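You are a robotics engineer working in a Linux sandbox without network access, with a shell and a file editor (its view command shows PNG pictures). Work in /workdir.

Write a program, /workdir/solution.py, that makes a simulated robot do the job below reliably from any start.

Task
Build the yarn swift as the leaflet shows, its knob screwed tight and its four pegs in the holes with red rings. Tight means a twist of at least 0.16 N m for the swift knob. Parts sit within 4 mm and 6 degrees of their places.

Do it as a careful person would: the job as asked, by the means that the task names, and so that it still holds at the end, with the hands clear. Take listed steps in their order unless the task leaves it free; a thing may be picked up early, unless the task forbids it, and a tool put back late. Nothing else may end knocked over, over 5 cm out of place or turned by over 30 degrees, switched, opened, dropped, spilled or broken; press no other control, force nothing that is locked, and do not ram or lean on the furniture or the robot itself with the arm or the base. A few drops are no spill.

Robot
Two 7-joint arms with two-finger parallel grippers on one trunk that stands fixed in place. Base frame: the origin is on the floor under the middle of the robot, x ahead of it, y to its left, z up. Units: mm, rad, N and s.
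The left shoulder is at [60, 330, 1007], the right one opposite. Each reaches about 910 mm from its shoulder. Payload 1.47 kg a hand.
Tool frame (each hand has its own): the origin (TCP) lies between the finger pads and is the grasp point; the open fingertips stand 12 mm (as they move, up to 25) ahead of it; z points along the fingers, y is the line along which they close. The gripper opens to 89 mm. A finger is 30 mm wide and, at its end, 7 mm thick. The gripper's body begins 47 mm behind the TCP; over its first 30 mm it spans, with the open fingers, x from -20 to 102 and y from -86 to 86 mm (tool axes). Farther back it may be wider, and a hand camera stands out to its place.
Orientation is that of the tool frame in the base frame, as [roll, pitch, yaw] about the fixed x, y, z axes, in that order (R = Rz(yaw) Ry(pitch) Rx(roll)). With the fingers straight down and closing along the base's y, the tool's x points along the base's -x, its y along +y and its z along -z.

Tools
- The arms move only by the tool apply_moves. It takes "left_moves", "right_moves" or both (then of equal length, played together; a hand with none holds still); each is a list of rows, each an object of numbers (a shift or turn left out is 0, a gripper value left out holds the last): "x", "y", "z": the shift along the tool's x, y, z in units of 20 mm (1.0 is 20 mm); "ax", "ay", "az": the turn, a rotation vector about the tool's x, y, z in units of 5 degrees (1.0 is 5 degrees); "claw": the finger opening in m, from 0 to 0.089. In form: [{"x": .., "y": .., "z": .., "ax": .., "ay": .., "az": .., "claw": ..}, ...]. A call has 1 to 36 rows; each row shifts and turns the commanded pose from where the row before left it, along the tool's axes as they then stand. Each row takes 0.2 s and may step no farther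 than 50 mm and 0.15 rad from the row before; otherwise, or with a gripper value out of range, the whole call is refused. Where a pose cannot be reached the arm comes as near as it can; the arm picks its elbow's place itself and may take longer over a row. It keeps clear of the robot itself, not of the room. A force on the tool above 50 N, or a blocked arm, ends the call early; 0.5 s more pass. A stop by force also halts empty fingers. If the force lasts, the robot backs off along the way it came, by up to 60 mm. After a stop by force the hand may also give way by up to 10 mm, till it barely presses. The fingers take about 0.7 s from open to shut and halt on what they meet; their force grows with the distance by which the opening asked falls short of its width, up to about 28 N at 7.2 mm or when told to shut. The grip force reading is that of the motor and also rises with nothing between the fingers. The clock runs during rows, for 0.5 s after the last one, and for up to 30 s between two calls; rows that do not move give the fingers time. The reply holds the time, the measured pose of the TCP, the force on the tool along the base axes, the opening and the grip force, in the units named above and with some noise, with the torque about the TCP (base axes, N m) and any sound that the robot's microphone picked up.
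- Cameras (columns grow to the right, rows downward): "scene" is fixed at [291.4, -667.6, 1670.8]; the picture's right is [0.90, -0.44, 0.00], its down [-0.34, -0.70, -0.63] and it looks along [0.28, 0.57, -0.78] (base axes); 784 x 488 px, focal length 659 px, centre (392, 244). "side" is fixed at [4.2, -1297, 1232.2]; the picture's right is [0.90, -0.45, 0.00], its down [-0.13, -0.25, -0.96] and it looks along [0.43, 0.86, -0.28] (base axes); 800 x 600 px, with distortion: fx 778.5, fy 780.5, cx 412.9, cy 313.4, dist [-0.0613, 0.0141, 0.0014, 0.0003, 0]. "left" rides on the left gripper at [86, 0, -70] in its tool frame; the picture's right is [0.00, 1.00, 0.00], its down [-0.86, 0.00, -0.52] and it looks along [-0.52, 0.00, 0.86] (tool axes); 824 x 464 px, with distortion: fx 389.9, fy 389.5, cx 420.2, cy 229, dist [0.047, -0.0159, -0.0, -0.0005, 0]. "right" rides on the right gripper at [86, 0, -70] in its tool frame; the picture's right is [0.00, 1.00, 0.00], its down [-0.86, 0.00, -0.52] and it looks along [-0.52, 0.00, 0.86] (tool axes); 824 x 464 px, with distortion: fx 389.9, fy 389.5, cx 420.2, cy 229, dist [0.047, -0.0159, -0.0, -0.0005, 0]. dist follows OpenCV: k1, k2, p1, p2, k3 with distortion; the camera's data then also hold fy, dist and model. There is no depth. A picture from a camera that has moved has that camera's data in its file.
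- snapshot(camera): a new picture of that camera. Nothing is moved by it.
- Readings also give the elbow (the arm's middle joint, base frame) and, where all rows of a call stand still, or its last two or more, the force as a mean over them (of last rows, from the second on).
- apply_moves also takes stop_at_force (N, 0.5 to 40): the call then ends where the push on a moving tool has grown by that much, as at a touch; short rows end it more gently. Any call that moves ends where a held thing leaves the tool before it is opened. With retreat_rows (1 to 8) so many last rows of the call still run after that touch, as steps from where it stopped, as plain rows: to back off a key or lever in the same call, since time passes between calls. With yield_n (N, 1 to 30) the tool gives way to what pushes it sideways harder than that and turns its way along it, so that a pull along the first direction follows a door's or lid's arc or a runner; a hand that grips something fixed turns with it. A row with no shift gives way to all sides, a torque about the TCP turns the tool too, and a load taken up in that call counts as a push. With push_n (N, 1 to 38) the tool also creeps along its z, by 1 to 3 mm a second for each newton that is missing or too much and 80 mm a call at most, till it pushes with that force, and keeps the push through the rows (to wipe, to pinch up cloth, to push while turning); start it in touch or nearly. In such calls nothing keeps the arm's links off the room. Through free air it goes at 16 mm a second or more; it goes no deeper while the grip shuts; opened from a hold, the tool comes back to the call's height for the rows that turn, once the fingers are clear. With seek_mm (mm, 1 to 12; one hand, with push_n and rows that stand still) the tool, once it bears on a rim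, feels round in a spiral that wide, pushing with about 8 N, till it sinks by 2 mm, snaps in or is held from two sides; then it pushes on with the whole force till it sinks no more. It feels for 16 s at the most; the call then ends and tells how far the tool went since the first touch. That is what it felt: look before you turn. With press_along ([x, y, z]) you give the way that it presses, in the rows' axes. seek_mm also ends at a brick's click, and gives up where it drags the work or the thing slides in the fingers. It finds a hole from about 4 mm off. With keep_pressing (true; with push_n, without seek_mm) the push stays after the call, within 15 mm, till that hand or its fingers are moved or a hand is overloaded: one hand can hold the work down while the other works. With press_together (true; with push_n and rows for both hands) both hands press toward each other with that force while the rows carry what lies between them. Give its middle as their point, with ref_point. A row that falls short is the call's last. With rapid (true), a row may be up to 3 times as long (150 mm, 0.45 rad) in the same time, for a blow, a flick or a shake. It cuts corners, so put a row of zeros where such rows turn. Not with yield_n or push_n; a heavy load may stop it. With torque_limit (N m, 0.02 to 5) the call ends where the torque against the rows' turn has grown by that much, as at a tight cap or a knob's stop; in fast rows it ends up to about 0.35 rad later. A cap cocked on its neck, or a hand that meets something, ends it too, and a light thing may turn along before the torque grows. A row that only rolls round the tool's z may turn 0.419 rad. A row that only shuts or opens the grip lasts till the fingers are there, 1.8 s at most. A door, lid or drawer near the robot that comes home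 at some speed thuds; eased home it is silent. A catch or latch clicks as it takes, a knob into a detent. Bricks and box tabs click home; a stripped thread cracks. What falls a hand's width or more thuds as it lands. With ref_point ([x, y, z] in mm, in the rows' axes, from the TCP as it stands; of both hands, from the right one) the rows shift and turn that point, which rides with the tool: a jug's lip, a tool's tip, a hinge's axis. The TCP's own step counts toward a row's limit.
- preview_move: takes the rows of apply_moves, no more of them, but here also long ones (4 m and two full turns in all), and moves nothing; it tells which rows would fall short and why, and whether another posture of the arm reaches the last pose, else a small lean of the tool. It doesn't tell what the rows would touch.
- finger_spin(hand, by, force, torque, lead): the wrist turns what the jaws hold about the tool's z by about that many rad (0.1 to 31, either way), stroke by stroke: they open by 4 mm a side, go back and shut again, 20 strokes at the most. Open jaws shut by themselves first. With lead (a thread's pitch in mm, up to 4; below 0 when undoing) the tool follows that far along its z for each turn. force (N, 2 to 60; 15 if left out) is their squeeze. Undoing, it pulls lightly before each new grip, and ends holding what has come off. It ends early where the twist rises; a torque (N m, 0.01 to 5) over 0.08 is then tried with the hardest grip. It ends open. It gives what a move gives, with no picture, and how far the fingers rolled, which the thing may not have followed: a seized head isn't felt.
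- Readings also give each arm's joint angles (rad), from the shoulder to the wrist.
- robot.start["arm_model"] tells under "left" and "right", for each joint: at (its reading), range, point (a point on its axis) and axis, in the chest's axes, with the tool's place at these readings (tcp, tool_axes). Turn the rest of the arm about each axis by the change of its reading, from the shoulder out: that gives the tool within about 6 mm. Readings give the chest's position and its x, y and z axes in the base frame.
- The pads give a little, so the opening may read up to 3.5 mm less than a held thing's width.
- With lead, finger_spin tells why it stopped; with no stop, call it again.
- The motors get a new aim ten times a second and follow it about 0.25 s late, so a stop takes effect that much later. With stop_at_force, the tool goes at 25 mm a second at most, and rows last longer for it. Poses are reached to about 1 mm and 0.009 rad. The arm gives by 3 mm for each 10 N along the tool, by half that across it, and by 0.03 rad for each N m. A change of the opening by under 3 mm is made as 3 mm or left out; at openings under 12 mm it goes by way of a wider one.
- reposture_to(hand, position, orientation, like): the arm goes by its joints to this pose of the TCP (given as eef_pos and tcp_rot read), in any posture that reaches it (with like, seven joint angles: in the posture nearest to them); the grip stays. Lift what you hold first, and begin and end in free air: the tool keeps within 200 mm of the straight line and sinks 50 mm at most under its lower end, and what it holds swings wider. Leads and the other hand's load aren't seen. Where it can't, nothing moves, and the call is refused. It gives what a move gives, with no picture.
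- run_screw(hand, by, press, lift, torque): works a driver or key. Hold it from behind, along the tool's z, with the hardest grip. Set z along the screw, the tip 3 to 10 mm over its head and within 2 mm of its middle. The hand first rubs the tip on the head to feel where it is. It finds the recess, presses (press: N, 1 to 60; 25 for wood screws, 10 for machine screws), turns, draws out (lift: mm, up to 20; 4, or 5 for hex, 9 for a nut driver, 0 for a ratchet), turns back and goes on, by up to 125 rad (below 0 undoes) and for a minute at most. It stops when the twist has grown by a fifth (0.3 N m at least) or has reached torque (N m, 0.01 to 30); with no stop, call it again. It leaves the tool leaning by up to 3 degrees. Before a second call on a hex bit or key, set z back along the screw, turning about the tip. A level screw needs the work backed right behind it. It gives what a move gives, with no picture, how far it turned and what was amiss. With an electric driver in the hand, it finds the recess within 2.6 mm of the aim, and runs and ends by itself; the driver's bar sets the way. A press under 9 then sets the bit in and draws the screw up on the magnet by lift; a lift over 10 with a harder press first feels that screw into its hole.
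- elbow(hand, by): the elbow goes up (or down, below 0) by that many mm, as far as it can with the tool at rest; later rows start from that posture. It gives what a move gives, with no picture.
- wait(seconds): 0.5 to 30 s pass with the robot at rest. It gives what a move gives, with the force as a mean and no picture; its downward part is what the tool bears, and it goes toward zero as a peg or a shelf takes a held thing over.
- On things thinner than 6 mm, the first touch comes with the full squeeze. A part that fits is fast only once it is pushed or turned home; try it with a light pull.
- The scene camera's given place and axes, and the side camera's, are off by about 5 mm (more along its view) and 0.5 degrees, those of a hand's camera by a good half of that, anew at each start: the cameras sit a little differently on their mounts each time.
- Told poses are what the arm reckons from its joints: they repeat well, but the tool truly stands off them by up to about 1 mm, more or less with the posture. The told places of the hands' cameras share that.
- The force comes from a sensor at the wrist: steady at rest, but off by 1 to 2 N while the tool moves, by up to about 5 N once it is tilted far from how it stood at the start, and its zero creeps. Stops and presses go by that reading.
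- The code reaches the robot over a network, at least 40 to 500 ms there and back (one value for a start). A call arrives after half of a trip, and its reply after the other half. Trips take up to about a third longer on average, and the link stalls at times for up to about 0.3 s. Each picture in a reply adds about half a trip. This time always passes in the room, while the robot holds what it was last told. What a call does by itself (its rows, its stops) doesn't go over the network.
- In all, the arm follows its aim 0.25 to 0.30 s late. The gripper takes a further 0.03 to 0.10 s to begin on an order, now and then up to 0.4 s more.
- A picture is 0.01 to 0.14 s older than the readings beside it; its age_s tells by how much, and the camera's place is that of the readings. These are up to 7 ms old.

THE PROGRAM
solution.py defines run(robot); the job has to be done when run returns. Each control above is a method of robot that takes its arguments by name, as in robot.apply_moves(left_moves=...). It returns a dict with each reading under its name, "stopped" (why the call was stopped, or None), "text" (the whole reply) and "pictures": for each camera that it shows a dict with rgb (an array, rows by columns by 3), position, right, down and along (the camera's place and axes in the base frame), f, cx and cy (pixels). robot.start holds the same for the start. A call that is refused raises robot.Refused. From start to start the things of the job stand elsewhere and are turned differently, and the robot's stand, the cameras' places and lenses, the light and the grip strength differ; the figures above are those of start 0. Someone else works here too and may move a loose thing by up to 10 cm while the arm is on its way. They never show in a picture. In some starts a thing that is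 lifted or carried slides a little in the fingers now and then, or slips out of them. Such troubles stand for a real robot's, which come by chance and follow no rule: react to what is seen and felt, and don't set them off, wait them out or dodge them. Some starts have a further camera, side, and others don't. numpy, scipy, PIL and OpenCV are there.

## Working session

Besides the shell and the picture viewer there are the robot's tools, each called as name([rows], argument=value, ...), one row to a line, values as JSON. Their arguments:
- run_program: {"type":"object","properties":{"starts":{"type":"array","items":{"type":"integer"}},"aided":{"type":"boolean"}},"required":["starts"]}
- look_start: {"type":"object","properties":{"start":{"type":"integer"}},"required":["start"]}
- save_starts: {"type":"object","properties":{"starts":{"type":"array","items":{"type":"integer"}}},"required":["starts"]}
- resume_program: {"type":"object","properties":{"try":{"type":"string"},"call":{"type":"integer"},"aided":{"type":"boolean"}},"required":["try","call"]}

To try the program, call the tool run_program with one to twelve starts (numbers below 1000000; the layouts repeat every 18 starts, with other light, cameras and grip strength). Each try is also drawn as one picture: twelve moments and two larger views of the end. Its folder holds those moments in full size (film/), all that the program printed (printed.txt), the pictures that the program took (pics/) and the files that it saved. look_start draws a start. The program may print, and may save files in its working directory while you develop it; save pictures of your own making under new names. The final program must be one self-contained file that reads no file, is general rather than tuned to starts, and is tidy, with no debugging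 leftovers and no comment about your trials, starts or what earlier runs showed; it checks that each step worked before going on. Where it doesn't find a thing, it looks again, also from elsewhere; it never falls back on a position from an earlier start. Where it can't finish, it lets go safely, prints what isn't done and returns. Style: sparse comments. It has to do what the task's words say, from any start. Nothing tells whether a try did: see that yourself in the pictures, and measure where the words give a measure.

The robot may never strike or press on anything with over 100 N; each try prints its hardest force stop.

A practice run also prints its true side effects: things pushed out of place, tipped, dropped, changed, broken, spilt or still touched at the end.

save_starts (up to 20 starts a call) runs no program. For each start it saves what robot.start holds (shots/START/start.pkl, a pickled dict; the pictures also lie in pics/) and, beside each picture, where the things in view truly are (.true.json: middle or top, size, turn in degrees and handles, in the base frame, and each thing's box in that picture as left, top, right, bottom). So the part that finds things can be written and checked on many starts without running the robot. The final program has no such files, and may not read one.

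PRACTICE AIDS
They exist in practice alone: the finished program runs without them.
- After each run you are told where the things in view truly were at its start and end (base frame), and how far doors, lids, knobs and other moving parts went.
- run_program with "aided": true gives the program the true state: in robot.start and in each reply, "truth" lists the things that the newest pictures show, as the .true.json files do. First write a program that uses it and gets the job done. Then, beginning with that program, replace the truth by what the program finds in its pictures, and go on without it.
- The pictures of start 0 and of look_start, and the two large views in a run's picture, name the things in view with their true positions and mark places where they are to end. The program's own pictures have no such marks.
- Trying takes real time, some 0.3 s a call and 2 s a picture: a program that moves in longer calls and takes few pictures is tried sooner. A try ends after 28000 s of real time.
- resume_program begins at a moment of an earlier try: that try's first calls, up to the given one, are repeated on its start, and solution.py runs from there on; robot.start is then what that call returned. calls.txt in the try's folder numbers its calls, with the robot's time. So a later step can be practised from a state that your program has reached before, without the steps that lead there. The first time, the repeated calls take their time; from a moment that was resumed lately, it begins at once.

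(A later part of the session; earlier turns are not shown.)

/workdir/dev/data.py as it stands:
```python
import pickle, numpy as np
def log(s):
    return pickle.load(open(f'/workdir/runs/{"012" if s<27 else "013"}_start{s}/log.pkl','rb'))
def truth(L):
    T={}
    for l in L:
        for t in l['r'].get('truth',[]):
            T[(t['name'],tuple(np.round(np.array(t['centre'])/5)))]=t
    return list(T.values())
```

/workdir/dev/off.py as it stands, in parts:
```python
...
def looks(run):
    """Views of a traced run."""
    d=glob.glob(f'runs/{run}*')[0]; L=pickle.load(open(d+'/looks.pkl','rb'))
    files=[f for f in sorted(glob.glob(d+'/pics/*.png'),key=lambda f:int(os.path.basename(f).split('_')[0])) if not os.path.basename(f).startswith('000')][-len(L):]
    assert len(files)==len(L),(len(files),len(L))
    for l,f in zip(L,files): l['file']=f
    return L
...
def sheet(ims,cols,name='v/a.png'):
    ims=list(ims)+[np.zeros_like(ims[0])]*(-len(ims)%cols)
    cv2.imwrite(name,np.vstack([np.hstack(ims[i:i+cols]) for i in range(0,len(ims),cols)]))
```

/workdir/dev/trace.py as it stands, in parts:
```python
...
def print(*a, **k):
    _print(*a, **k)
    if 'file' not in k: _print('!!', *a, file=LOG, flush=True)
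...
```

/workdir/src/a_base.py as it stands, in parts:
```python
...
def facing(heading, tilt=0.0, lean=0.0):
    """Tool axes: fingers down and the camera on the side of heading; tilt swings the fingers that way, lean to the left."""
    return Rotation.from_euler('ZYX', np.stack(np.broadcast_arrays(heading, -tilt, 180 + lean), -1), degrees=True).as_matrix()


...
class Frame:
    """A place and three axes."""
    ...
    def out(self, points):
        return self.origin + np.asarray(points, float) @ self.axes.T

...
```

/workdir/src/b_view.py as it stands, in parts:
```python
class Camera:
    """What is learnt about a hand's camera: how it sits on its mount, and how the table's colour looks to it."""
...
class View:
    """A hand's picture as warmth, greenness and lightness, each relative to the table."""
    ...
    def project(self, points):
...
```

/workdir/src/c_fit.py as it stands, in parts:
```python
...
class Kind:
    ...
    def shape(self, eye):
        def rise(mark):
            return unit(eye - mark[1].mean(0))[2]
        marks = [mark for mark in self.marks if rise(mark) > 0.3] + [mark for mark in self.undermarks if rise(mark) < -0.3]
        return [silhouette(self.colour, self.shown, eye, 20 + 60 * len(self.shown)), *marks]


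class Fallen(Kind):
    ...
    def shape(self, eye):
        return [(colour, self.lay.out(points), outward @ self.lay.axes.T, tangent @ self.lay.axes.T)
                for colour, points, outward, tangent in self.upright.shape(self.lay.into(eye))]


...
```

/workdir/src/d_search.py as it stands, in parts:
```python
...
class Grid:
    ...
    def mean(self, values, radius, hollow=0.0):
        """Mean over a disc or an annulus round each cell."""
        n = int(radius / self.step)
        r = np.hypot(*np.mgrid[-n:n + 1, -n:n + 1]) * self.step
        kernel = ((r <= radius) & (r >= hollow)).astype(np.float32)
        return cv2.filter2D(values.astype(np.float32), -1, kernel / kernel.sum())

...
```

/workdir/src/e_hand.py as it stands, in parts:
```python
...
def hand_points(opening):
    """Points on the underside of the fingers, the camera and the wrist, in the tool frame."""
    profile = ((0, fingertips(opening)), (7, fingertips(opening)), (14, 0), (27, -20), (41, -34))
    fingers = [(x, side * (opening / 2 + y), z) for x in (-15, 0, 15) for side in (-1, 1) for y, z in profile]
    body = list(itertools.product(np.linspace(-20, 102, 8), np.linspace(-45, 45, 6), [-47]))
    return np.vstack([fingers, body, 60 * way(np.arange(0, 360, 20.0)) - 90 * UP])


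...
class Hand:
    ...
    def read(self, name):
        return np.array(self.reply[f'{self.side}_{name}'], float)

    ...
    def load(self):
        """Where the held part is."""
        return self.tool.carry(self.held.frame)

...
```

```bash
cd /workdir; cat dev/build.sh dev/trace.py dev/x10.py dev/off.py dev/tr.sh dev/sum.sh dev/pics.py; ls dev; ls runs | tail -30; df -h /workdir | tail -1
```

```text
#!/bin/bash
# build.sh [tail.py] : sources + optional development tail -> solution.py
cd /workdir; for f in src/[a-z]_*.py; do cat $f; [ $f != "$(ls src/[a-z]_*.py | tail -1)" ] && printf '\n\n'; done | cat -s > solution.py
python3 - <<'PY'
import re
s=open('/workdir/solution.py').read()
s=re.sub(r'\n\n+((?:#[^\n]*\n)*(?:def|class) )',r'\n\n\n\1',s)
s=re.sub(r'(\n    [^\n]*)\n\n([A-Z#])',r'\1\n\n\n\2',s)
open('/workdir/solution.py','w').write(s)
PY
[ -n "$1" ] && cat "$@" >> solution.py; python3 -m py_compile solution.py


# ---- development trace ----
import pickle, sys
np.set_printoptions(suppress=True, precision=1, linewidth=250)
LOG = open('trace.txt', 'w')
STATE = dict(calls=0, pics=0, looks=[])
def log(*a): print(*a, file=LOG, flush=True)
def tag(kind): return kind.name + ('' if kind is kind.upright else '/%d' % LAYS[kind.upright].index(kind))
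class Spy:
    def __init__(self, robot): self.r = robot; self.start = robot.start; self.Refused = robot.Refused; self.truth = []
    def __getattr__(self, name):
        def call(**k):
            out = getattr(self.r, name)(**k); STATE['calls'] += 1
            if 'truth' in out and name == 'snapshot': self.truth = out['truth']
            if name == 'snapshot': STATE['pics'] += 1; STATE['pic'] = out['pictures'][k['camera']]
            if name in ('apply_moves', 'finger_spin'):
                side = k.get('hand') or ('left' if 'left_moves' in k else 'right')
                opts = {a: b for a, b in k.items() if not a.endswith('moves') and a not in ('press_along', 'hand')}
                extra = [l for l in out['text'].split('\n') if not l.startswith(('left_', 'right_', 'chest', 't:', 'stopped')) and l.strip() and 'joints allow' not in l]
                log('  #%d %.0fs %s' % (STATE['calls'], out['t'], side[0]), np.array(out[side + '_eef_pos']), 'F', np.array(out.get(side + '_mean force', out[side + '_contact_force'])), 'op', out[side + '_opening'], opts or '', (out['stopped'] or '').replace('the force on the tool changed by as much as was asked','FORCE').replace('stopped in ','').split('; the commanded')[0][:160], ' | '.join(extra)[:260])
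            return out
        return call
def traced(cls, name):
    inner = getattr(cls, name)
    def outer(self, *a, **k):
        log(f'> {name}', *[getattr(x, 'side', None) or getattr(x, 'name', None) or '' for x in a], '(after call %d)' % STATE['calls'])
        return inner(self, *a, **k)
    setattr(cls, name, outer)
for n in ('survey', 'add', 'pick', 'present', 'let_go', 'put_back', 'hand_over', 'tighten'): traced(Job, n)
_look = Hand.look
def look(self):
    v = _look(self); T = self.robot.truth
    STATE['looks'].append(dict(pic={k: x for k, x in STATE['pic'].items() if k != 'rgb'}, side=self.side, call=STATE['calls'], tool=(self.tool.origin, self.tool.axes), opening=self.opening, mount=self.camera.mount, table=self.camera.table, truth=T,
        held=self.held and (tag(self.held.kind), self.held.frame.origin, self.held.frame.axes), z=JOB.bench.z, swift=JOB.bench.swift and (JOB.bench.swift.origin, JOB.bench.swift.yaw)))
    note = ''
    if self.held and T:
        c = self.load.out(UP * self.held.kind.height / 2); t = min(T, key=lambda t: np.linalg.norm(t['centre'] - c))
        note = f"held {t['name']} off(tool) {(t['centre'] - c) @ self.tool.axes} tilt {t['tilt']}"
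    log('  pic', STATE['pics'], 'call', STATE['calls'], note, 'j', self.read('joint angles'))
    return v
Hand.look = look
_fit = fit
def fit(views, shape, frame, slack, reach):
    out = _fit(views, shape, frame, slack, reach)
    if getattr(shape, '__name__', '').endswith('shape') and slack is not NUDGED: log('    fit', tag(shape.__self__), len(views), out[0].origin, '%.1f' % out[0].yaw, 'moved', frame.into(out[0].origin), 'lean %.1f' % np.degrees(np.arccos(min(1, out[0].axes[2, 2]))), '%d/%d' % out[1:])
    return out
_print = print
def print(*a, **k):
    _print(*a, **k)
    if 'file' not in k: _print('!!', *a, file=LOG, flush=True)
_ahead = Job.look_ahead
def look_ahead(self, hand):
    before = hand.held.frame; v = _ahead(self, hand); d = before.relative(hand.held.frame)
    log('    in hand', d.origin, Rotation.from_matrix(d.axes).as_rotvec(degrees=True)); return v
Job.look_ahead = look_ahead
_init = Job.__init__
def init(self, robot):
    global JOB
    JOB = self; _init(self, Spy(robot))
Job.__init__ = init
_main = run
def run(robot):
    try: _main(robot)
    finally: pickle.dump(STATE['looks'], open('looks.pkl', 'wb'))
_agree = agreement
def agreement(views, shape, frame):
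    met, vis = out = _agree(views, shape, frame); log('      agree', 'marks' if shape.__name__ != 'shape' else '', '%.2f' % np.max(met / (vis + 15)), '%.0f' % (met.sum() - 0.3 * vis.sum()), '%d/%d' % (met.sum(), vis.sum())); return out
_stock = Bench.take_stock
def take_stock(self, views):
    out = _stock(self, views); log('= stock', len(views), len(self.built), [(tag(p.kind), p.middle.round().tolist(), round(p.frame.yaw)) for p in self.loose]); return out
Bench.take_stock = take_stock
_swing = Hand.swing
def swing(self, pose):
    t, j = self.reply['t'], self.read('joint angles'); out = _swing(self, pose)
    log('  swing', self.side, out, np.array(pose), j, '->', self.read('joint angles'), '%.0fs' % (self.reply['t'] - t), 'off', self.tool.origin - self.aim.origin, self.reply['stopped'] or ''); return out
Hand.swing = swing


# ---- development: deliberate drops along the way, to practise the recovery ----
DROPS = {'bearing ring': 2, 'knob': 3}
LEAN = {}
UNTIL = 3
_present = Job.present
def present(self, hand, seat, above):
    kind = hand.held.kind
    if not hasattr(self, 'rng'): self.rng = np.random.default_rng(int(abs(self.robot.start['left_eef_pos'][0] * 1000 + self.robot.start['right_eef_pos'][1] * 10)) + SALT); self.drops = dict(DROPS); self.last = None
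    if self.drops.get(kind.name, 0) and (self.last != len(self.bench.built) or kind is not PEG):
        self.drops[kind.name] -= 1; self.lost = kind.name; self.last = len(self.bench.built)
        frame = Planner(self.bench, *self.bench.built[:4]).best(hand, kind, self.bench.swift.carry(seat), hand.held.frame.inverse)[1]
        route = self.bench.route(hand, hand.pose_of(frame.lifted(above + 20).carry(hand.held.frame.inverse)))
        k = self.rng.integers(1, len(route) - 2)
        if kind.name in LEAN:
            lean = self.rng.choice(LEAN[kind.name]) * hand.sign
            hand.move(route[1] + [0, 0, 60, 0, 0, 0], route[1] + [0, 0, 70, 0, 0, -lean])
        else:
            hand.move(*route[:k + 1])
        _print('DROP', kind.name, hand.side, hand.pose); log('!! DROP', kind.name, hand.pose)
        hand.grip(kind.width + 20); hand.rest(); hand.held = None
        if kind.name in LEAN: hand.move(hand.pose + [0, 0, 70, 0, 0, 0], hand.pose * [1, 1, 1, 1, 1, 0] + [0, 0, 70, 0, 0, 0])
        raise Trouble('dropped on purpose')
    return _present(self, hand, seat, above)
Job.present = present
_add = Job.add
class Enough(Exception): pass
def add(self, kind):
    if len(self.bench.built) > UNTIL and not any(getattr(self, 'drops', DROPS).values()): raise Enough
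    return _add(self, kind)
Job.add = add
_survey = Job.survey
def survey(self):
    self.last = getattr(self, 'last', None); n = len(STATE['looks']); _survey(self); seen = {}
    for l in STATE['looks'][n:]:
        for t in l['truth']:
            if t['tilt'] > 3 and 'leaf' not in t['name'] or self.last and t['name'].replace('swift ', '') == self.lost: seen[str(t['centre'])] = (t['name'], t['centre'], t['yaw'], t['tilt'])
    if hasattr(self, 'rng'): _print('  truth', list(seen.values()), 'found', [(tag(p.kind), p.middle.round().tolist(), round(p.frame.yaw), round(np.degrees(np.arccos(min(1, p.frame.axes[2, 2]))))) for p in self.bench.loose if p.kind is not p.kind.upright or self.last and p.kind.name == self.lost])
Job.survey = survey
_run2 = run
def run(robot):
    try: _run2(robot)
    except Enough: _print('enough')
SALT = 0
import sys,time,glob; sys.path.insert(0,'dev')
from data import *
for f in sorted(glob.glob('src/[a-%s]_*.py'%globals().get('UPTO','f'))): exec(open(f).read())
np.set_printoptions(suppress=True,precision=2,linewidth=200)
CAMERA_AT = np.array([86.0, 0.0, -70.0]); CAMERA_AXES = np.array([[0, 1, 0], [-0.8555, 0, -0.5178], [-0.5178, 0, 0.8555]])
def mkview(pic,cam,op=88.8):
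    v=View(pic,cam); axes=v.told[1].T@CAMERA_AXES; tool=Frame(v.told[0]-axes@CAMERA_AT,axes); v.rgb=pic['rgb']
    return v.behind(map(tool.out,finger_bodies(op)))
import pickle,os
from PIL import Image
def looks(run):
    """Views of a traced run."""
    d=glob.glob(f'runs/{run}*')[0]; L=pickle.load(open(d+'/looks.pkl','rb'))
    files=[f for f in sorted(glob.glob(d+'/pics/*.png'),key=lambda f:int(os.path.basename(f).split('_')[0])) if not os.path.basename(f).startswith('000')][-len(L):]
    assert len(files)==len(L),(len(files),len(L))
    for l,f in zip(L,files): l['file']=f
    return L
KINDS={k.name:k for k in (BASE,RING,LOWER,UPPER,KNOB,PEG)}|{'%s/%d'%(k.name,i):f for k in LAYS for i,f in enumerate(LAYS[k])}
def tag(kind): return kind.name + ('' if kind is kind.upright else '/%d' % LAYS[kind.upright].index(kind))
def view_of(l,L=None,mask=True):
    cam=Camera(); cam.mount=l['mount'] if L is None else [m['mount'] for m in L if m['side']==l['side']][-1]; cam.table=l['table']
    rgb=np.array(Image.open(l['file']).convert('RGB')); v=View(dict(l['pic'],rgb=rgb),cam); tool=Frame(*l['tool']); v.rgb=rgb
    v=v.behind(map(tool.out,finger_bodies(l['opening'])))
    if mask and l['held']: v=v.behind(Part(KINDS[l['held'][0]],tool.carry(Frame(*l['held'][1:]))).bodies(1.5))
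    return v
def draw(v,items,scale=2,crop=None):
    im=cv2.resize((v.rgb[...,::-1]*(0.7+0.3*v.clear[...,None])).astype(np.uint8),None,fx=scale,fy=scale,interpolation=cv2.INTER_CUBIC); pts=[]
    for shape,frame in items:
        for _,p,_,_ in shape(frame.into(v.place)):
            for uv in v.project(frame.out(p)):
                uv=uv*scale+(scale-1)/2; pts.append(uv); cv2.circle(im,tuple(np.round(uv*8).astype(int)),9,(0,255,255),-1,cv2.LINE_AA,3)
    if crop:
        c=np.clip(np.median(pts,0).astype(int),crop,np.array(im.shape[1::-1])-crop); im=im[c[1]-crop:c[1]+crop,c[0]-crop:c[0]+crop]
    return im
def sheet(ims,cols,name='v/a.png'):
    ims=list(ims)+[np.zeros_like(ims[0])]*(-len(ims)%cols)
    cv2.imwrite(name,np.vstack([np.hstack(ims[i:i+cols]) for i in range(0,len(ims),cols)]))
#!/bin/bash
# tr.sh run from to : trace without surveys
awk '/^> survey/{print; skip=1} /^> add|^!!|^= stock/{skip=0} !skip' /workdir/runs/$1*/trace.txt | sed -n "/$2/,/${3:-NEVER}/p" | sed "s/ hand)//; s/{'stop_at_force': \([0-9]*\)}/S\1/; s/  */ /g; s/\[ /[/g" | cut -c1-${W:-210}
#!/bin/bash
# sum.sh RUN : printed lines, slides and seeks of each start of a run
for d in /workdir/runs/$1*; do echo "== $(basename $d) seeks $(grep -c seek_mm $d/trace.txt) presents $(grep -c '> present' $d/trace.txt)"; grep -n -e '^!!' -e 'left the tool' $d/trace.txt | cut -c1-150; grep 'held .* off(tool)' $d/trace.txt | python3 -c "
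import sys,re
last=None
for l in sys.stdin:
    m=re.search(r'call (\d+) held (.*) off\(tool\) \[(.*)\] tilt (\d+)',l); v=[float(x) for x in m[3].split()]
    if (max(map(abs,v))>2.4 or int(m[4])>1) and m[2]!=last: print('   slide',m[1],m[2],v,m[4]); last=m[2]
"; done
import sys
UPTO='g'
exec(open('dev/off.py').read())
ims=[]
for a in sys.argv[1:]:
    run,ns=a.split(':'); L=looks(run)
    for n in map(int,ns.split(',')):
        l=L[n-1]; v=view_of(l,mask=False); tool=Frame(*l['tool'])
        items=[(KINDS[l['held'][0]].shape,tool.carry(Frame(*l['held'][1:])))] if l['held'] else []
        im=draw(v,items,1); cv2.putText(im,f'{run} {n}',(5,20),0,0.6,(255,255,255),2); ims.append(im)
        print(run,n,[(t['name'],np.round(t['centre'],1).tolist(),t['tilt']) for t in l['truth'] if any(k in t['name'] for k in ('arm','knob','base'))])
sheet(ims,2)
benches.pkl
build.sh
cam.py
data.py
lib0.py
lib1.py
lib2.py
m1.py
m2.py
m3.py
m4.py
mont.py
off.py
pics.py
plot_layouts.py
sum.sh
t1.py
t10.py
t11.py
t12.py
t13.py
t14.py
t15.py
t16.py
t17.py
t18.py
t19.py
t2.py
t3.py
t4.py
t5.py
t6.py
t7.py
t8.py
t9.py
tr.sh
trace.py
x1.py
x10.py
x11.py
x2.py
x3.py
x4.py
x5.py
x6.py
x7.py
x8.py
x9.py
xlib.py
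033_start50
033_start55
033_start59
033_start67
034_start44
034_start59
034_start67
034_start68
034_start69
034_start70
035_start44
035_start50
035_start69
035_start71
035_start72
035_start73
036_start0
036_start1
036_start2
036_start3
036_start4
036_start5
037_start0
037_start3
038_start10
038_start11
038_start6
038_start7
038_start8
038_start9
/dev/vda        252G  4.5G   77G   6% /
```

```bash
cd /workdir; dev/build.sh; wc solution.py; W=200 dev/tr.sh 038_start11 '!! DROP' | head -120
```

```text
 1274  7567 63475 solution.py
!! DROP bearing ring [573.4 119.2 882.7 2. -0. -0. ]
 #72 112s l [573.1 119.2 882.7] F [0.1 0.4 -0.2] op 61.6 
!! Setback: dropped on purpose.
 #74 115s l [572.8 119.3 1019.4] F [-0.3 0.5 -0.8] op 61.6 
 swing left None [400 480 1040 0 0 0] [0.3 0.3 0.1 1.6 -0. 1.3 0.4] -> [-0.4 -0.4 -0. 2.2 -0. 1.3 -0.4] 2s off [-0.7 0.5 -0.2] 
 #76 118s l [400.4 479.8 1040. ] F [0.3 0.3 -0.1] op 61.6 
> survey (after call 76)
= stock 6 1 [('lower arm', [662.0, 17.0, 732.0], -91), ('upper arm', [554.0, -301.0, 732.0], -169), ('bearing ring', [587.0, 122.0, 730.0], 0), ('knob', [390.0, 58.0, 731.0], 0), ('peg', [611.0, -207.
> add bearing ring (after call 104)
> pick left (after call 104)
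 swing left None [586.7 121.7 1020. 10. 0. -0. ] [-0.4 -0.4 -0. 2.2 -0. 1.3 -0.4] -> [0.4 0.3 -0. 1.5 0. 1.3 0.5] 25s off [-0.2 -0.6 -0.5] 
 #106 168s l [586.5 121.7 828.4] F [0.6 0.1 -0.4] op 55.6 
 pic 21 call 108 j [0.4 0.5 -0. 1.8 0. 0.9 0.5]
 fit bearing ring 1 [586.8 121. 721.7] 10.0 moved [-0. -0.7 0. ] lean 0.0 148/152
 agree 0.89 102 148/152
 #109 171s l [586.7 120.8 828.4] F [0.1 0.2 0.1] op 55.6 
 #110 178s l [586.8 121.4 756.3] F [0.1 0.3 0.4] op 55.6 S6 
 #111 180s l [588.2 120.6 754.6] F [0.2 0.4 0.4] op 55.6 S6 row 5 (left: FORCE 
 #112 182s l [589. 120.4 754.5] F [0.1 0.3 0.2] op 55.6 S6 row 5 (left: FORCE 
 #113 184s l [589.4 120.4 824.5] F [-0. 0.1 0.2] op 55.6 
!! Setback: the bearing ring is not between the fingers.
 #114 185s l [590.2 121.7 1019.3] F [0.4 0. -0.7] op 55.6 
 swing left None [400 480 1040 0 0 0] [0.4 0.3 -0. 1.5 0. 1.3 0.5] -> [-0.4 -0.4 -0. 2.2 -0. 1.3 -0.4] 3s off [1. -0.5 0.6] 
 #116 190s l [399.6 479.9 1039.5] F [0.1 0.1 0.1] op 55.6 
> survey (after call 116)
= stock 6 1 [('lower arm', [662.0, 17.0, 732.0], -91), ('upper arm', [554.0, -301.0, 732.0], -170), ('bearing ring', [587.0, 122.0, 730.0], 0), ('knob', [390.0, 58.0, 731.0], 0), ('peg', [612.0, -207.
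> add bearing ring (after call 144)
> pick left (after call 144)
 swing left None [586.8 121.6 1020. 20. 0. -0. ] [-0.4 -0.4 -0. 2.2 -0. 1.3 -0.4] -> [0.4 0.3 0. 1.5 -0. 1.3 0.7] 25s off [-0.1 1.1 0.1] 
 #146 239s l [586.5 122. 828.9] F [0. -0.1 0.1] op 55.6 
 pic 28 call 148 j [0.4 0.5 0. 1.8 -0. 0.9 0.7]
 fit bearing ring 1 [587. 121. 721.7] 20.0 moved [0. -0.6 0. ] lean 0.0 148/152
 agree 0.88 101 147/152
 #149 241s l [587. 121. 828.8] F [-0.1 -0.1 0.3] op 55.6 
 #150 249s l [587.3 120.9 756.6] F [-0.3 -0.3 0.3] op 55.6 S6 
 #151 251s l [587.7 121. 754.6] F [-0.1 -0.1 0.5] op 55.6 S6 row 4 (left: FORCE 
 #152 252s l [587.9 121.3 754.5] F [-0.1 0.3 1.3] op 55.6 S6 row 4 (left: FORCE 
 #153 254s l [587. 121.2 824.5] F [-0.3 0. 0.3] op 55.6 
!! Setback: the bearing ring is not between the fingers.
 #154 256s l [586.7 121.3 1019.8] F [0.1 0. -0.3] op 55.6 
 swing left None [400 480 1040 0 0 0] [0.4 0.3 0. 1.5 -0. 1.3 0.7] -> [-0.4 -0.4 -0. 2.2 -0. 1.3 -0.4] 2s off [0. 0.2 0.3] 
 #156 260s l [400.1 480.1 1040.2] F [0.1 -0.1 0.3] op 55.6 
> survey (after call 156)
= stock 6 1 [('lower arm', [662.0, 17.0, 732.0], -91), ('upper arm', [554.0, -301.0, 732.0], -170), ('bearing ring', [587.0, 122.0, 730.0], 0), ('knob', [390.0, 58.0, 731.0], 0), ('peg', [612.0, -207.
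> add bearing ring (after call 184)
> pick left (after call 184)
 swing left None [586.8 121.7 1020. 20. 0. -0. ] [-0.4 -0.4 -0. 2.2 -0. 1.3 -0.4] -> [0.4 0.3 0. 1.5 -0. 1.3 0.7] 24s off [0.2 -0.8 -0.4] 
 #186 306s l [587.1 121.4 828. ] F [0.1 -0.1 -0.1] op 55.6 
 pic 35 call 188 j [0.4 0.5 0. 1.8 -0. 0.9 0.7]
 fit bearing ring 1 [586.9 121.3 721.7] 20.0 moved [-0. -0.5 0. ] lean 0.0 148/152
 agree 0.88 101 147/152
 #189 309s l [587.1 121.4 828.2] F [-0.2 0. 0.4] op 55.6 
 #190 317s l [587.1 121.4 756.6] F [-0.3 0.1 0.5] op 55.6 S6 
 #191 318s l [588.5 120.9 754.4] F [-0.2 0. 0.8] op 55.6 S6 row 5 (left: FORCE 
 #192 320s l [589.9 120.5 754.6] F [0. -0.2 0.7] op 55.6 S6 row 4 (left: FORCE 
 #193 322s l [590. 120.4 824.4] F [-0.2 -0.1 0.3] op 55.6 
!! Setback: the bearing ring is not between the fingers.
 #194 324s l [590.4 121.1 1019.3] F [0.1 -0.2 -0.3] op 55.6 
 swing left None [400 480 1040 0 0 0] [0.4 0.3 0. 1.5 -0. 1.3 0.7] -> [-0.4 -0.4 -0. 2.2 -0. 1.3 -0.4] 3s off [0.1 -0.6 0.5] 
 #196 329s l [400.1 479.5 1040.5] F [0. -0.3 0.2] op 55.6 
> survey (after call 196)
= stock 6 1 [('lower arm', [662.0, 17.0, 732.0], -91), ('upper arm', [554.0, -301.0, 732.0], -169), ('bearing ring', [587.0, 122.0, 730.0], 0), ('knob', [390.0, 57.0, 731.0], 0), ('peg', [612.0, -207.
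> add bearing ring (after call 224)
> pick left (after call 224)
 swing left None [586.8 121.6 1020. 20. 0. -0. ] [-0.4 -0.4 -0. 2.2 -0. 1.3 -0.4] -> [0.4 0.3 0. 1.5 -0. 1.3 0.7] 25s off [-0.5 0.7 -0.4] 
 #226 376s l [586.5 121.3 828.4] F [0.1 -0.1 0.1] op 55.6 
 pic 42 call 228 j [0.4 0.5 0. 1.8 -0. 0.9 0.7]
 fit bearing ring 1 [586.9 121.2 721.7] 20.0 moved [-0. -0.5 0. ] lean 0.0 151/152
 agree 0.90 104 150/152
 #229 379s l [586.6 121.2 828.6] F [-0.2 -0.1 0.3] op 55.6 
 #230 386s l [587.4 121.1 756.8] F [-0.2 -0.2 0.4] op 55.6 S6 
 #231 388s l [588.1 120.8 754.3] F [-0.4 0. 0.9] op 55.6 S6 row 5 (left: FORCE 
 #232 390s l [590. 120.1 754.4] F [0. -0.1 0.6] op 55.6 S6 row 4 (left: FORCE 
 #233 392s l [590.1 120.3 824.7] F [-0.4 -0.1 0.3] op 55.6 
!! Setback: the bearing ring is not between the fingers.
 #234 393s l [591. 121.5 1019.9] F [-0.4 -0.2 0.6] op 55.6 
 swing left None [400 480 1040 0 0 0] [0.4 0.3 0. 1.5 -0. 1.3 0.7] -> [-0.4 -0.4 -0. 2.2 -0. 1.3 -0.4] 2s off [-0.5 -0.4 0.1] 
 #236 397s l [400. 479.5 1040.2] F [-0.1 -0.3 0.4] op 55.6 
!! Not done: bearing ring not on, lower arm not on, upper arm not on, knob not on, peg not on, peg not on, peg not on, peg not on, knob not tight
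```

run_program(starts=[74,75,76], aided=true)

```text
start 74: the program ran to its end; ended at 746 s after 324 calls; force stops 0; side effects: none; picture: runs/039_start74/film.png
truly, at the start (base frame, mm): swift base middle [633.0, -35.0, 758.0], turned 91.0 degrees; bearing ring middle [409.0, -25.0, 728.0], turned -122.0 degrees; lower swift arm middle [528.0, 255.0, 730.0], turned 3.0 degrees; upper swift arm middle [630.0, -305.0, 730.0], turned 2.0 degrees; swift peg middle [440.0, 56.0, 783.0], turned -67.0 degrees; swift peg middle [499.0, 82.0, 783.0], turned -67.0 degrees; swift peg middle [566.0, -152.0, 783.0], turned -92.0 degrees; swift peg middle [630.0, -154.0, 783.0], turned -92.0 degrees; swift knob middle [435.0, -146.0, 729.0], turned -111.0 degrees; braiding stand leg middle [630.0, -421.0, 821.0], turned -90.0 degrees; braiding stand leg middle [690.0, -421.0, 821.0], turned -90.0 degrees; braiding stand leg middle [630.0, -489.0, 821.0], turned -90.0 degrees; braiding stand leg middle [690.0, -489.0, 821.0], turned -90.0 degrees; braiding stand top middle [480.0, -455.0, 743.0], turned -90.0 degrees; leg block middle [660.0, -455.0, 733.0], turned -90.0 degrees; rest block middle [480.0, -455.0, 727.0], turned -90.0 degrees
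truly, at the end (base frame, mm): swift base middle [632.0, -36.0, 758.0], turned 91.0 degrees; bearing ring middle [632.0, -36.0, 758.0], turned -74.0 degrees; lower swift arm middle [632.0, -36.0, 776.0], turned -55.0 degrees; upper swift arm middle [632.0, -36.0, 776.0], turned 35.0 degrees; swift peg middle [699.0, -132.0, 825.0], turned -103.0 degrees; swift peg middle [536.0, -102.0, 825.0], turned 31.0 degrees; swift peg middle [728.0, 31.0, 825.0], turned -89.0 degrees; swift peg middle [565.0, 60.0, 825.0], turned -87.0 degrees; swift knob middle [632.0, -36.0, 796.0], turned -121.0 degrees; braiding stand top middle [480.0, -455.0, 743.0], turned -90.0 degrees; braiding stand leg middle [630.0, -489.0, 821.0], turned -90.0 degrees; braiding stand leg middle [630.0, -421.0, 821.0], turned -90.0 degrees; rest block middle [480.0, -455.0, 727.0], turned -90.0 degrees; large counterweight middle [415.0, -630.0, 726.0], turned -90.0 degrees; braiding stand leg middle [690.0, -489.0, 821.0], turned -90.0 degrees; braiding stand leg middle [690.0, -421.0, 821.0], turned -90.0 degrees
The swift is built, its knob is tight and its four pegs are in the red-ringed holes.

start 75: the program ran to its end; ended at 683 s after 326 calls; force stops 0; side effects: none; picture: runs/039_start75/film.png
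truly, at the start (base frame, mm): swift base middle [558.0, -45.0, 758.0], turned 10.0 degrees; bearing ring middle [386.0, -39.0, 728.0], turned -164.0 degrees; lower swift arm middle [526.0, 206.0, 730.0], turned -3.0 degrees; upper swift arm middle [556.0, -350.0, 730.0], turned -3.0 degrees; swift peg middle [636.0, 93.0, 783.0], turned -62.0 degrees; swift peg middle [692.0, 124.0, 783.0], turned -62.0 degrees; swift peg middle [511.0, -197.0, 783.0], turned -71.0 degrees; swift peg middle [571.0, -176.0, 783.0], turned -71.0 degrees; swift knob middle [445.0, 89.0, 729.0], turned 102.0 degrees; peg block middle [541.0, -187.0, 732.0], turned -71.0 degrees; braiding stand leg middle [630.0, -471.0, 821.0], turned -90.0 degrees; braiding stand leg middle [690.0, -471.0, 821.0], turned -90.0 degrees; braiding stand leg middle [630.0, -539.0, 821.0], turned -90.0 degrees; braiding stand top middle [480.0, -505.0, 743.0], turned -90.0 degrees; peg block middle [664.0, 108.0, 732.0], turned -62.0 degrees; rest block middle [480.0, -505.0, 727.0], turned -90.0 degrees
truly, at the end (base frame, mm): swift base middle [558.0, -44.0, 758.0], turned 10.0 degrees; bearing ring middle [558.0, -44.0, 758.0], turned -144.0 degrees; lower swift arm middle [558.0, -44.0, 776.0], turned -65.0 degrees; upper swift arm middle [558.0, -44.0, 776.0], turned 25.0 degrees; swift peg middle [452.0, -93.0, 825.0], turned -97.0 degrees; swift peg middle [664.0, 6.0, 825.0], turned -75.0 degrees; swift peg middle [508.0, 62.0, 825.0], turned 4.0 degrees; swift peg middle [607.0, -150.0, 825.0], turned -73.0 degrees; swift knob middle [558.0, -44.0, 796.0], turned 69.0 degrees; braiding stand top middle [480.0, -505.0, 743.0], turned -90.0 degrees; braiding stand leg middle [630.0, -471.0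, 821.0], turned -90.0 degrees; braiding stand leg middle [630.0, -539.0, 821.0], turned -90.0 degrees; rest block middle [480.0, -505.0, 727.0], turned -90.0 degrees; braiding stand leg middle [690.0, -471.0, 821.0], turned -90.0 degrees; braiding stand leg middle [690.0, -539.0, 821.0], turned -90.0 degrees; large counterweight middle [415.0, -680.0, 726.0], turned -90.0 degrees
The swift is built, its knob is tight and its four pegs are in the red-ringed holes.

start 76: the program ran to its end; ended at 821 s after 327 calls; force stops 0; side effects: none; picture: runs/039_start76/film.png
truly, at the start (base frame, mm): swift base middle [617.0, -94.0, 758.0], turned 89.0 degrees; bearing ring middle [433.0, -36.0, 728.0], turned -123.0 degrees; lower swift arm middle [584.0, 110.0, 730.0], turned 2.0 degrees; upper swift arm middle [579.0, -340.0, 730.0], turned -1.0 degrees; swift peg middle [554.0, 43.0, 783.0], turned -91.0 degrees; swift peg middle [618.0, 42.0, 783.0], turned -91.0 degrees; swift peg middle [533.0, -274.0, 783.0], turned -79.0 degrees; swift peg middle [596.0, -262.0, 783.0], turned -79.0 degrees; swift knob middle [452.0, -274.0, 729.0], turned 85.0 degrees; peg block middle [564.0, -268.0, 732.0], turned -79.0 degrees; braiding stand leg middle [680.0, -521.0, 821.0], turned -90.0 degrees; braiding stand top middle [530.0, -555.0, 743.0], turned -90.0 degrees; peg block middle [586.0, 43.0, 732.0], turned -91.0 degrees; rest block middle [530.0, -555.0, 727.0], turned -90.0 degrees; braiding stand leg middle [680.0, -589.0, 821.0], turned -90.0 degrees; braiding stand leg middle [740.0, -521.0, 821.0], turned -90.0 degrees
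truly, at the end (base frame, mm): swift base middle [615.0, -95.0, 758.0], turned 88.0 degrees; bearing ring middle [614.0, -95.0, 758.0], turned -107.0 degrees; lower swift arm middle [615.0, -95.0, 776.0], turned 60.0 degrees; upper swift arm middle [615.0, -95.0, 776.0], turned -30.0 degrees; swift peg middle [556.0, -196.0, 825.0], turned -87.0 degrees; swift peg middle [514.0, -36.0, 825.0], turned -41.0 degrees; swift peg middle [673.0, 6.0, 825.0], turned 49.0 degrees; swift peg middle [716.0, -154.0, 825.0], turned -64.0 degrees; swift knob middle [615.0, -95.0, 796.0], turned 46.0 degrees; braiding stand top middle [530.0, -555.0, 743.0], turned -90.0 degrees; rest block middle [530.0, -555.0, 727.0], turned -90.0 degrees; braiding stand leg middle [680.0, -521.0, 821.0], turned -90.0 degrees; large counterweight middle [465.0, -730.0, 726.0], turned -90.0 degrees; braiding stand leg middle [740.0, -521.0, 821.0], turned -90.0 degrees; peg block middle [564.0, -268.0, 732.0], turned -79.0 degrees; leg block middle [710.0, -555.0, 733.0], turned -90.0 degrees
The swift is built, its knob is tight and its four pegs are in the red-ringed holes.
```

```bash
cd /workdir; python3 dev/pics.py 038_start11:21,15,16,17; cat runs/038_start11/printed.txt | cut -c1-300; python3 - <<'E'
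UPTO='g'
exec(open('dev/off.py').read())
L=looks('038_start11')
seen={}
for l in L[14:21]:
    for t in l['truth']: seen[(t['name'],tuple(np.round(t['centre'])))]=t
for k,t in seen.items(): print(t['name'],t['centre'],t.get('size'),t['yaw'],t['tilt'])
E
```

```text
038_start11 21 [('swift base', [548.0, -60.0, 758.0], 0), ('lower swift arm', [661.0, 18.0, 730.0], 0), ('upper swift arm', [554.0, -301.0, 730.0], 0), ('swift knob', [389.0, 59.0, 729.0], 0)]
038_start11 15 [('swift base', [548.0, -60.0, 758.0], 0), ('lower swift arm', [661.0, 18.0, 730.0], 0), ('upper swift arm', [554.0, -301.0, 730.0], 0), ('swift knob', [389.0, 59.0, 729.0], 0)]
038_start11 16 [('swift base', [548.0, -60.0, 758.0], 0), ('lower swift arm', [661.0, 18.0, 730.0], 0), ('upper swift arm', [554.0, -301.0, 730.0], 0), ('swift knob', [389.0, 59.0, 729.0], 0)]
038_start11 17 [('swift base', [548.0, -60.0, 758.0], 0), ('lower swift arm', [661.0, 18.0, 730.0], 0), ('upper swift arm', [554.0, -301.0, 730.0], 0), ('swift knob', [389.0, 59.0, 729.0], 0)]
DROP bearing ring left [573.4 119.2 882.7   2.   -0.   -0. ]
Setback: dropped on purpose.
  truth [('bearing ring', [586.0, 123.0, 728.0], -42.0, 0)] found [('bearing ring', [587.0, 122.0, 730.0], 0, 0)]
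Setback: the bearing ring is not between the fingers.
  truth [('bearing ring', [586.0, 123.0, 728.0], -42.0, 0)] found [('bearing ring', [587.0, 122.0, 730.0], 0, 0)]
Setback: the bearing ring is not between the fingers.
  truth [('bearing ring', [586.0, 123.0, 728.0], -42.0, 0)] found [('bearing ring', [587.0, 122.0, 730.0], 0, 0)]
Setback: the bearing ring is not between the fingers.
  truth [('bearing ring', [586.0, 123.0, 728.0], -42.0, 0)] found [('bearing ring', [587.0, 122.0, 730.0], 0, 0)]
Setback: the bearing ring is not between the fingers.
Not done: bearing ring not on, lower arm not on, upper arm not on, knob not on, peg not on, peg not on, peg not on, peg not on, knob not tight
swift base [548.0, -60.0, 758.0] [144.0, 144.0, 76.0] -87.0 0
bearing ring [586.0, 123.0, 728.0] [42.0, 42.0, 16.0] -42.0 0
lower swift arm [661.0, 18.0, 730.0] [330.0, 28.0, 20.0] 89.0 0
upper swift arm [554.0, -301.0, 730.0] [330.0, 28.0, 20.0] -169.0 0
swift peg [470.0, 90.0, 783.0] [19.0, 19.0, 106.0] -74.0 0
swift peg [532.0, 108.0, 783.0] [19.0, 19.0, 106.0] -74.0 0
swift peg [547.0, -205.0, 783.0] [19.0, 19.0, 106.0] -91.0 0
swift peg [611.0, -206.0, 783.0] [19.0, 19.0, 106.0] -91.0 0
swift knob [389.0, 59.0, 729.0] [32.0, 32.0, 18.0] 27.0 0
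peg block [501.0, 99.0, 732.0] [50.0, 120.0, 24.0] -74.0 0
braiding stand top [480.0, -505.0, 743.0] [162.0, 162.0, 18.0] -90.0 0
braiding stand leg [630.0, -471.0, 821.0] [19.0, 19.0, 186.0] -90.0 0
braiding stand leg [630.0, -539.0, 821.0] [19.0, 19.0, 186.0] -90.0 0
rest block [480.0, -505.0, 727.0] [90.0, 90.0, 14.0] -90.0 0
braiding stand leg [690.0, -471.0, 821.0] [19.0, 19.0, 186.0] -90.0 0
braiding stand leg [690.0, -539.0, 821.0] [19.0, 19.0, 186.0] -90.0 0
leaflet [876.0, -99.0, 853.0] [420.0, 193.0, 265.0] -92.0 0
peg block [579.0, -205.0, 732.0] [50.0, 120.0, 24.0] -91.0 0
```

View /workdir/v/a.png

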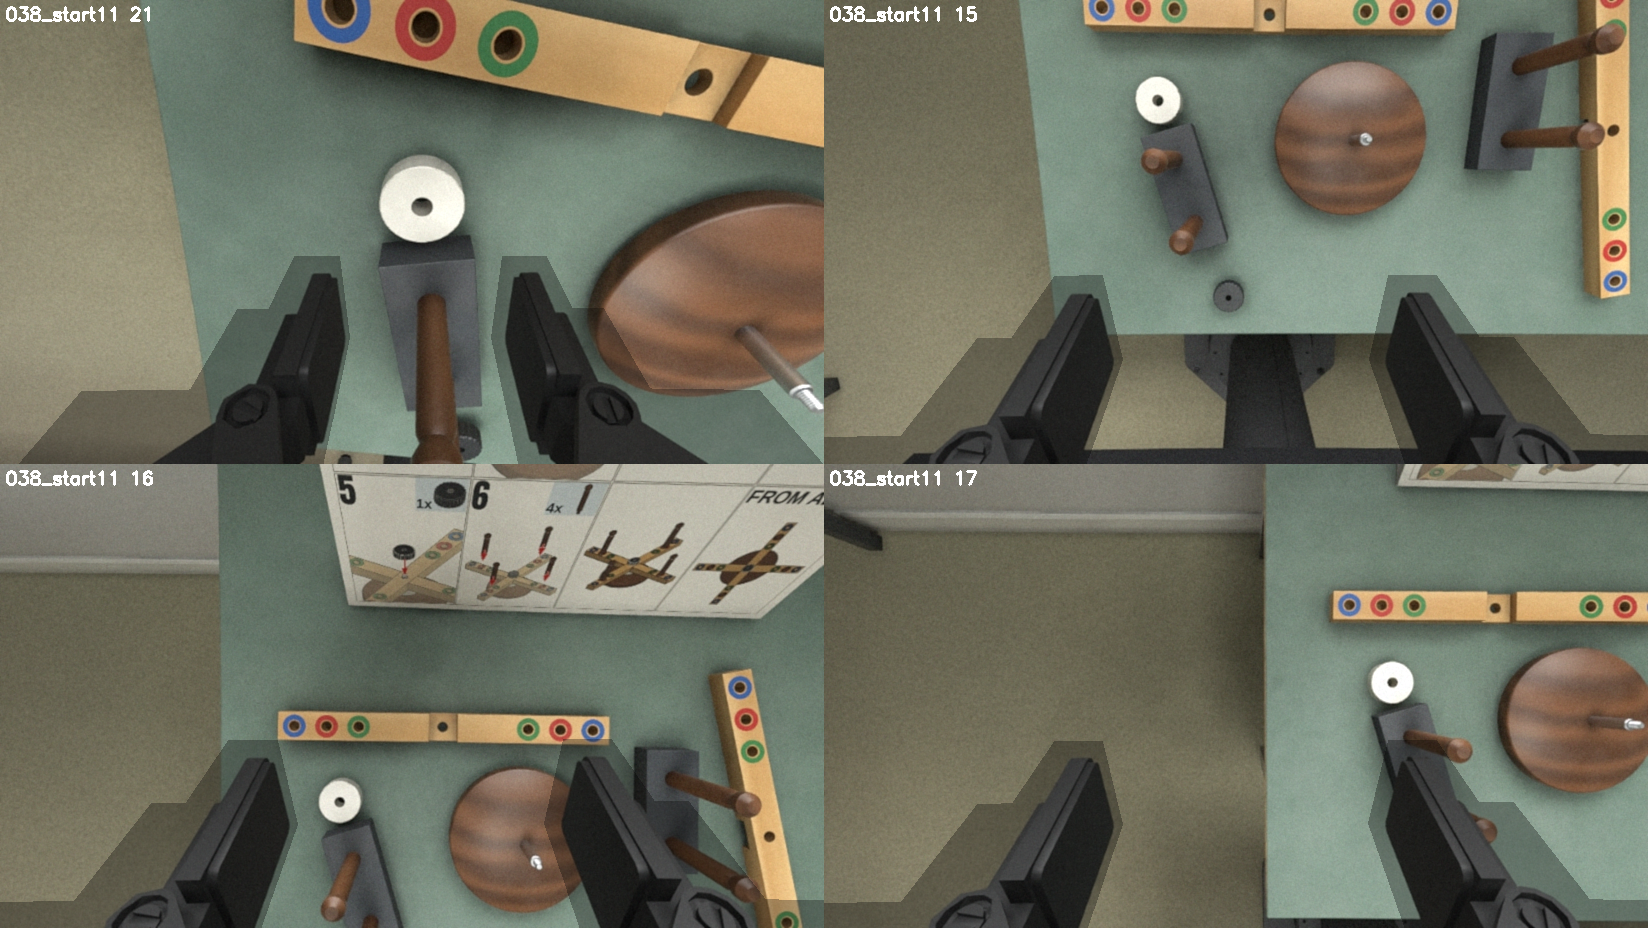

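```bash
cd /workdir; ls runs/038_start11/film | head -20; ls start0/pics; python3 - <<'E'
UPTO='g'
exec(open('dev/off.py').read())
import json
from PIL import Image
ims=[]
for cam in ('side','scene'):
    j=json.load(open(f'start0/pics/000_{cam}.json')); rgb=np.array(Image.open(f'start0/pics/000_{cam}.png').convert('RGB'))
    print(j.keys())
    v=View(dict(j,rgb=rgb),Camera())
    S=4
    im=cv2.resize(rgb[...,::-1],None,fx=S,fy=S,interpolation=cv2.INTER_CUBIC)
    for o in ([457.5,192.4,1025.4],[352.5,-603.7,1046.9]):
        tool=Frame(o,facing(0.))
        P=v.project(tool.out(hand_points(88.8)))*S
        for uv in P: cv2.circle(im,tuple(np.round(uv).astype(int)),2,(0,255,255),-1)
        c=np.clip(P.mean(0).astype(int),300,np.array(im.shape[1::-1])-300)
        ims.append(im[c[1]-300:c[1]+300,c[0]-300:c[0]+300].copy())
sheet(ims,2)
E
```

```text
00_0s.png
01_24s.png
02_42s.png
03_64s.png
04_95s.png
05_117s.png
06_148s.png
07_178s.png
08_222s.png
09_278s.png
10_335s.png
11_397s.png
000_left.json
000_left.png
000_right.json
000_right.png
000_scene.json
000_scene.png
000_side.json
000_side.png
dict_keys(['position', 'right', 'down', 'along', 'f', 'cx', 'cy', 'fy', 'dist', 'model', 'age_s'])
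dict_keys(['position', 'right', 'down', 'along', 'f', 'cx', 'cy', 'age_s'])
```

View /workdir/v/a.png

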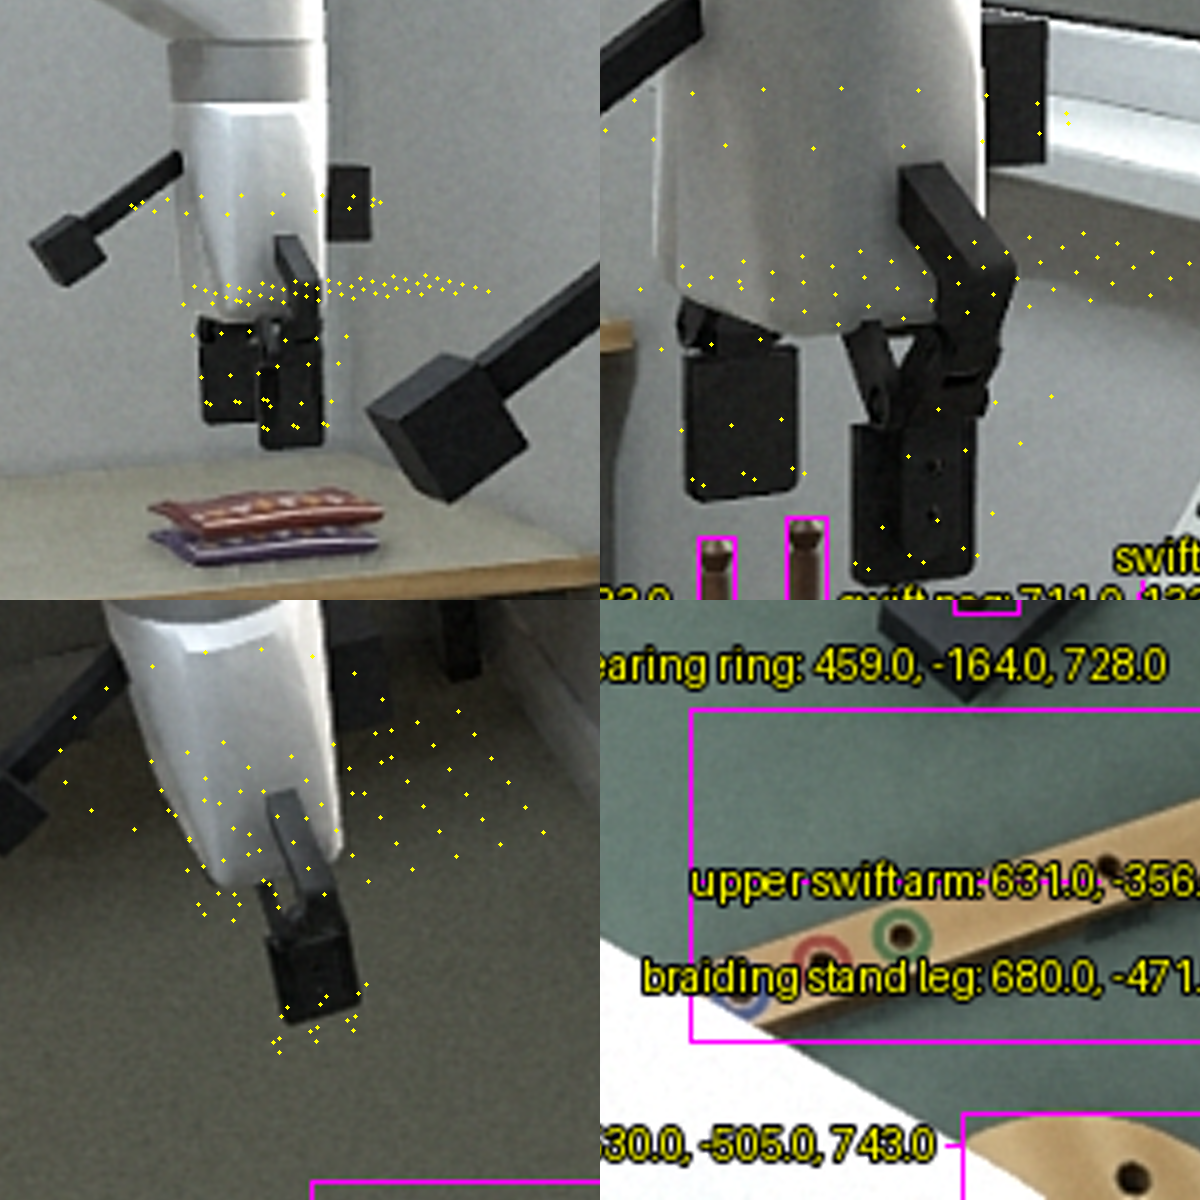

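```bash
cd /workdir; for d in runs/0[12][0-9]_* runs/03[0-9]_*; do [ -f $d/trace.txt ] || continue; grep -q DROP $d/trace.txt && continue; n=$(grep -c -e '^!! Setback' $d/trace.txt); [ $n -gt 0 ] && echo "$(basename $d): $(grep -e '^!! Setback' $d/trace.txt | sed 's/!! Setback: the //' | uniq -c | sed 's/  */ /g' | tr '\n' ';' | cut -c1-200)"; done | tail -60
```

```text
033_start42:  1 upper arm is not in the fingers.; 2 upper arm is not between the fingers.; 2 peg is not seen in its seat.;
033_start44:  1 peg is not seen in its seat.;
033_start50:  1 peg is not seen in its seat.;
033_start55:  2 peg is not seen in its seat.;
033_start59:  1 upper arm is not between the fingers.; 1 upper arm does not go down the spindle.; 2 peg is not seen in its seat.;
033_start67:  2 peg is not seen in its seat.; 3 peg is not where it was.; 1 left hand does not get through.;
034_start59:  1 bearing ring is not between the fingers.; 1 lower arm is not in the fingers.;
034_start68:  1 lower arm is not in the fingers.;
034_start69:  5 knob is not between the fingers.;
035_start50:  1 bearing ring is not in the fingers.;
035_start73:  1 upper arm is not between the fingers.;
```

```bash
cd /workdir; ls runs | sed 's/_start.*//' | uniq -c | tr '\n' ' '; echo; for d in runs/0*; do [ -f $d/printed.txt ] || continue; grep -q DROP $d/printed.txt && continue; n=$(grep -c -i -e 'Setback' $d/printed.txt); [ $n -gt 0 ] && echo "$(basename $d): $(grep -e 'Setback' $d/printed.txt | sed 's/Setback: the //' | uniq -c | sed 's/  */ /g' | tr '\n' ';' | cut -c1-160)"; done | head -50
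```

```text
      1 002       1 003       1 004       1 005       1 006       1 007       1 008       1 009       1 010       1 011       9 012       9 013       1 014       1 015       1 016       1 017       1 018       1 019       1 020       1 021       1 022       1 023       6 024       1 025       1 026       3 027      12 028       1 029       1 030      12 031       1 032       6 033       6 034       6 035       6 036       2 037       6 038       3 039 
033_start42:  1 upper arm is not in the fingers.; 2 upper arm is not between the fingers.; 2 peg is not seen in its seat.;
033_start44:  1 peg is not seen in its seat.;
033_start50:  1 peg is not seen in its seat.;
033_start55:  2 peg is not seen in its seat.;
033_start59:  1 upper arm is not between the fingers.; 1 upper arm does not go down the spindle.; 2 peg is not seen in its seat.;
033_start67:  2 peg is not seen in its seat.; 3 peg is not where it was.; 1 left hand does not get through.;
034_start59:  1 bearing ring is not between the fingers.; 1 lower arm is not in the fingers.;
034_start68:  1 lower arm is not in the fingers.;
034_start69:  5 knob is not between the fingers.;
035_start50:  1 bearing ring is not in the fingers.;
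035_start73:  1 upper arm is not between the fingers.;
```

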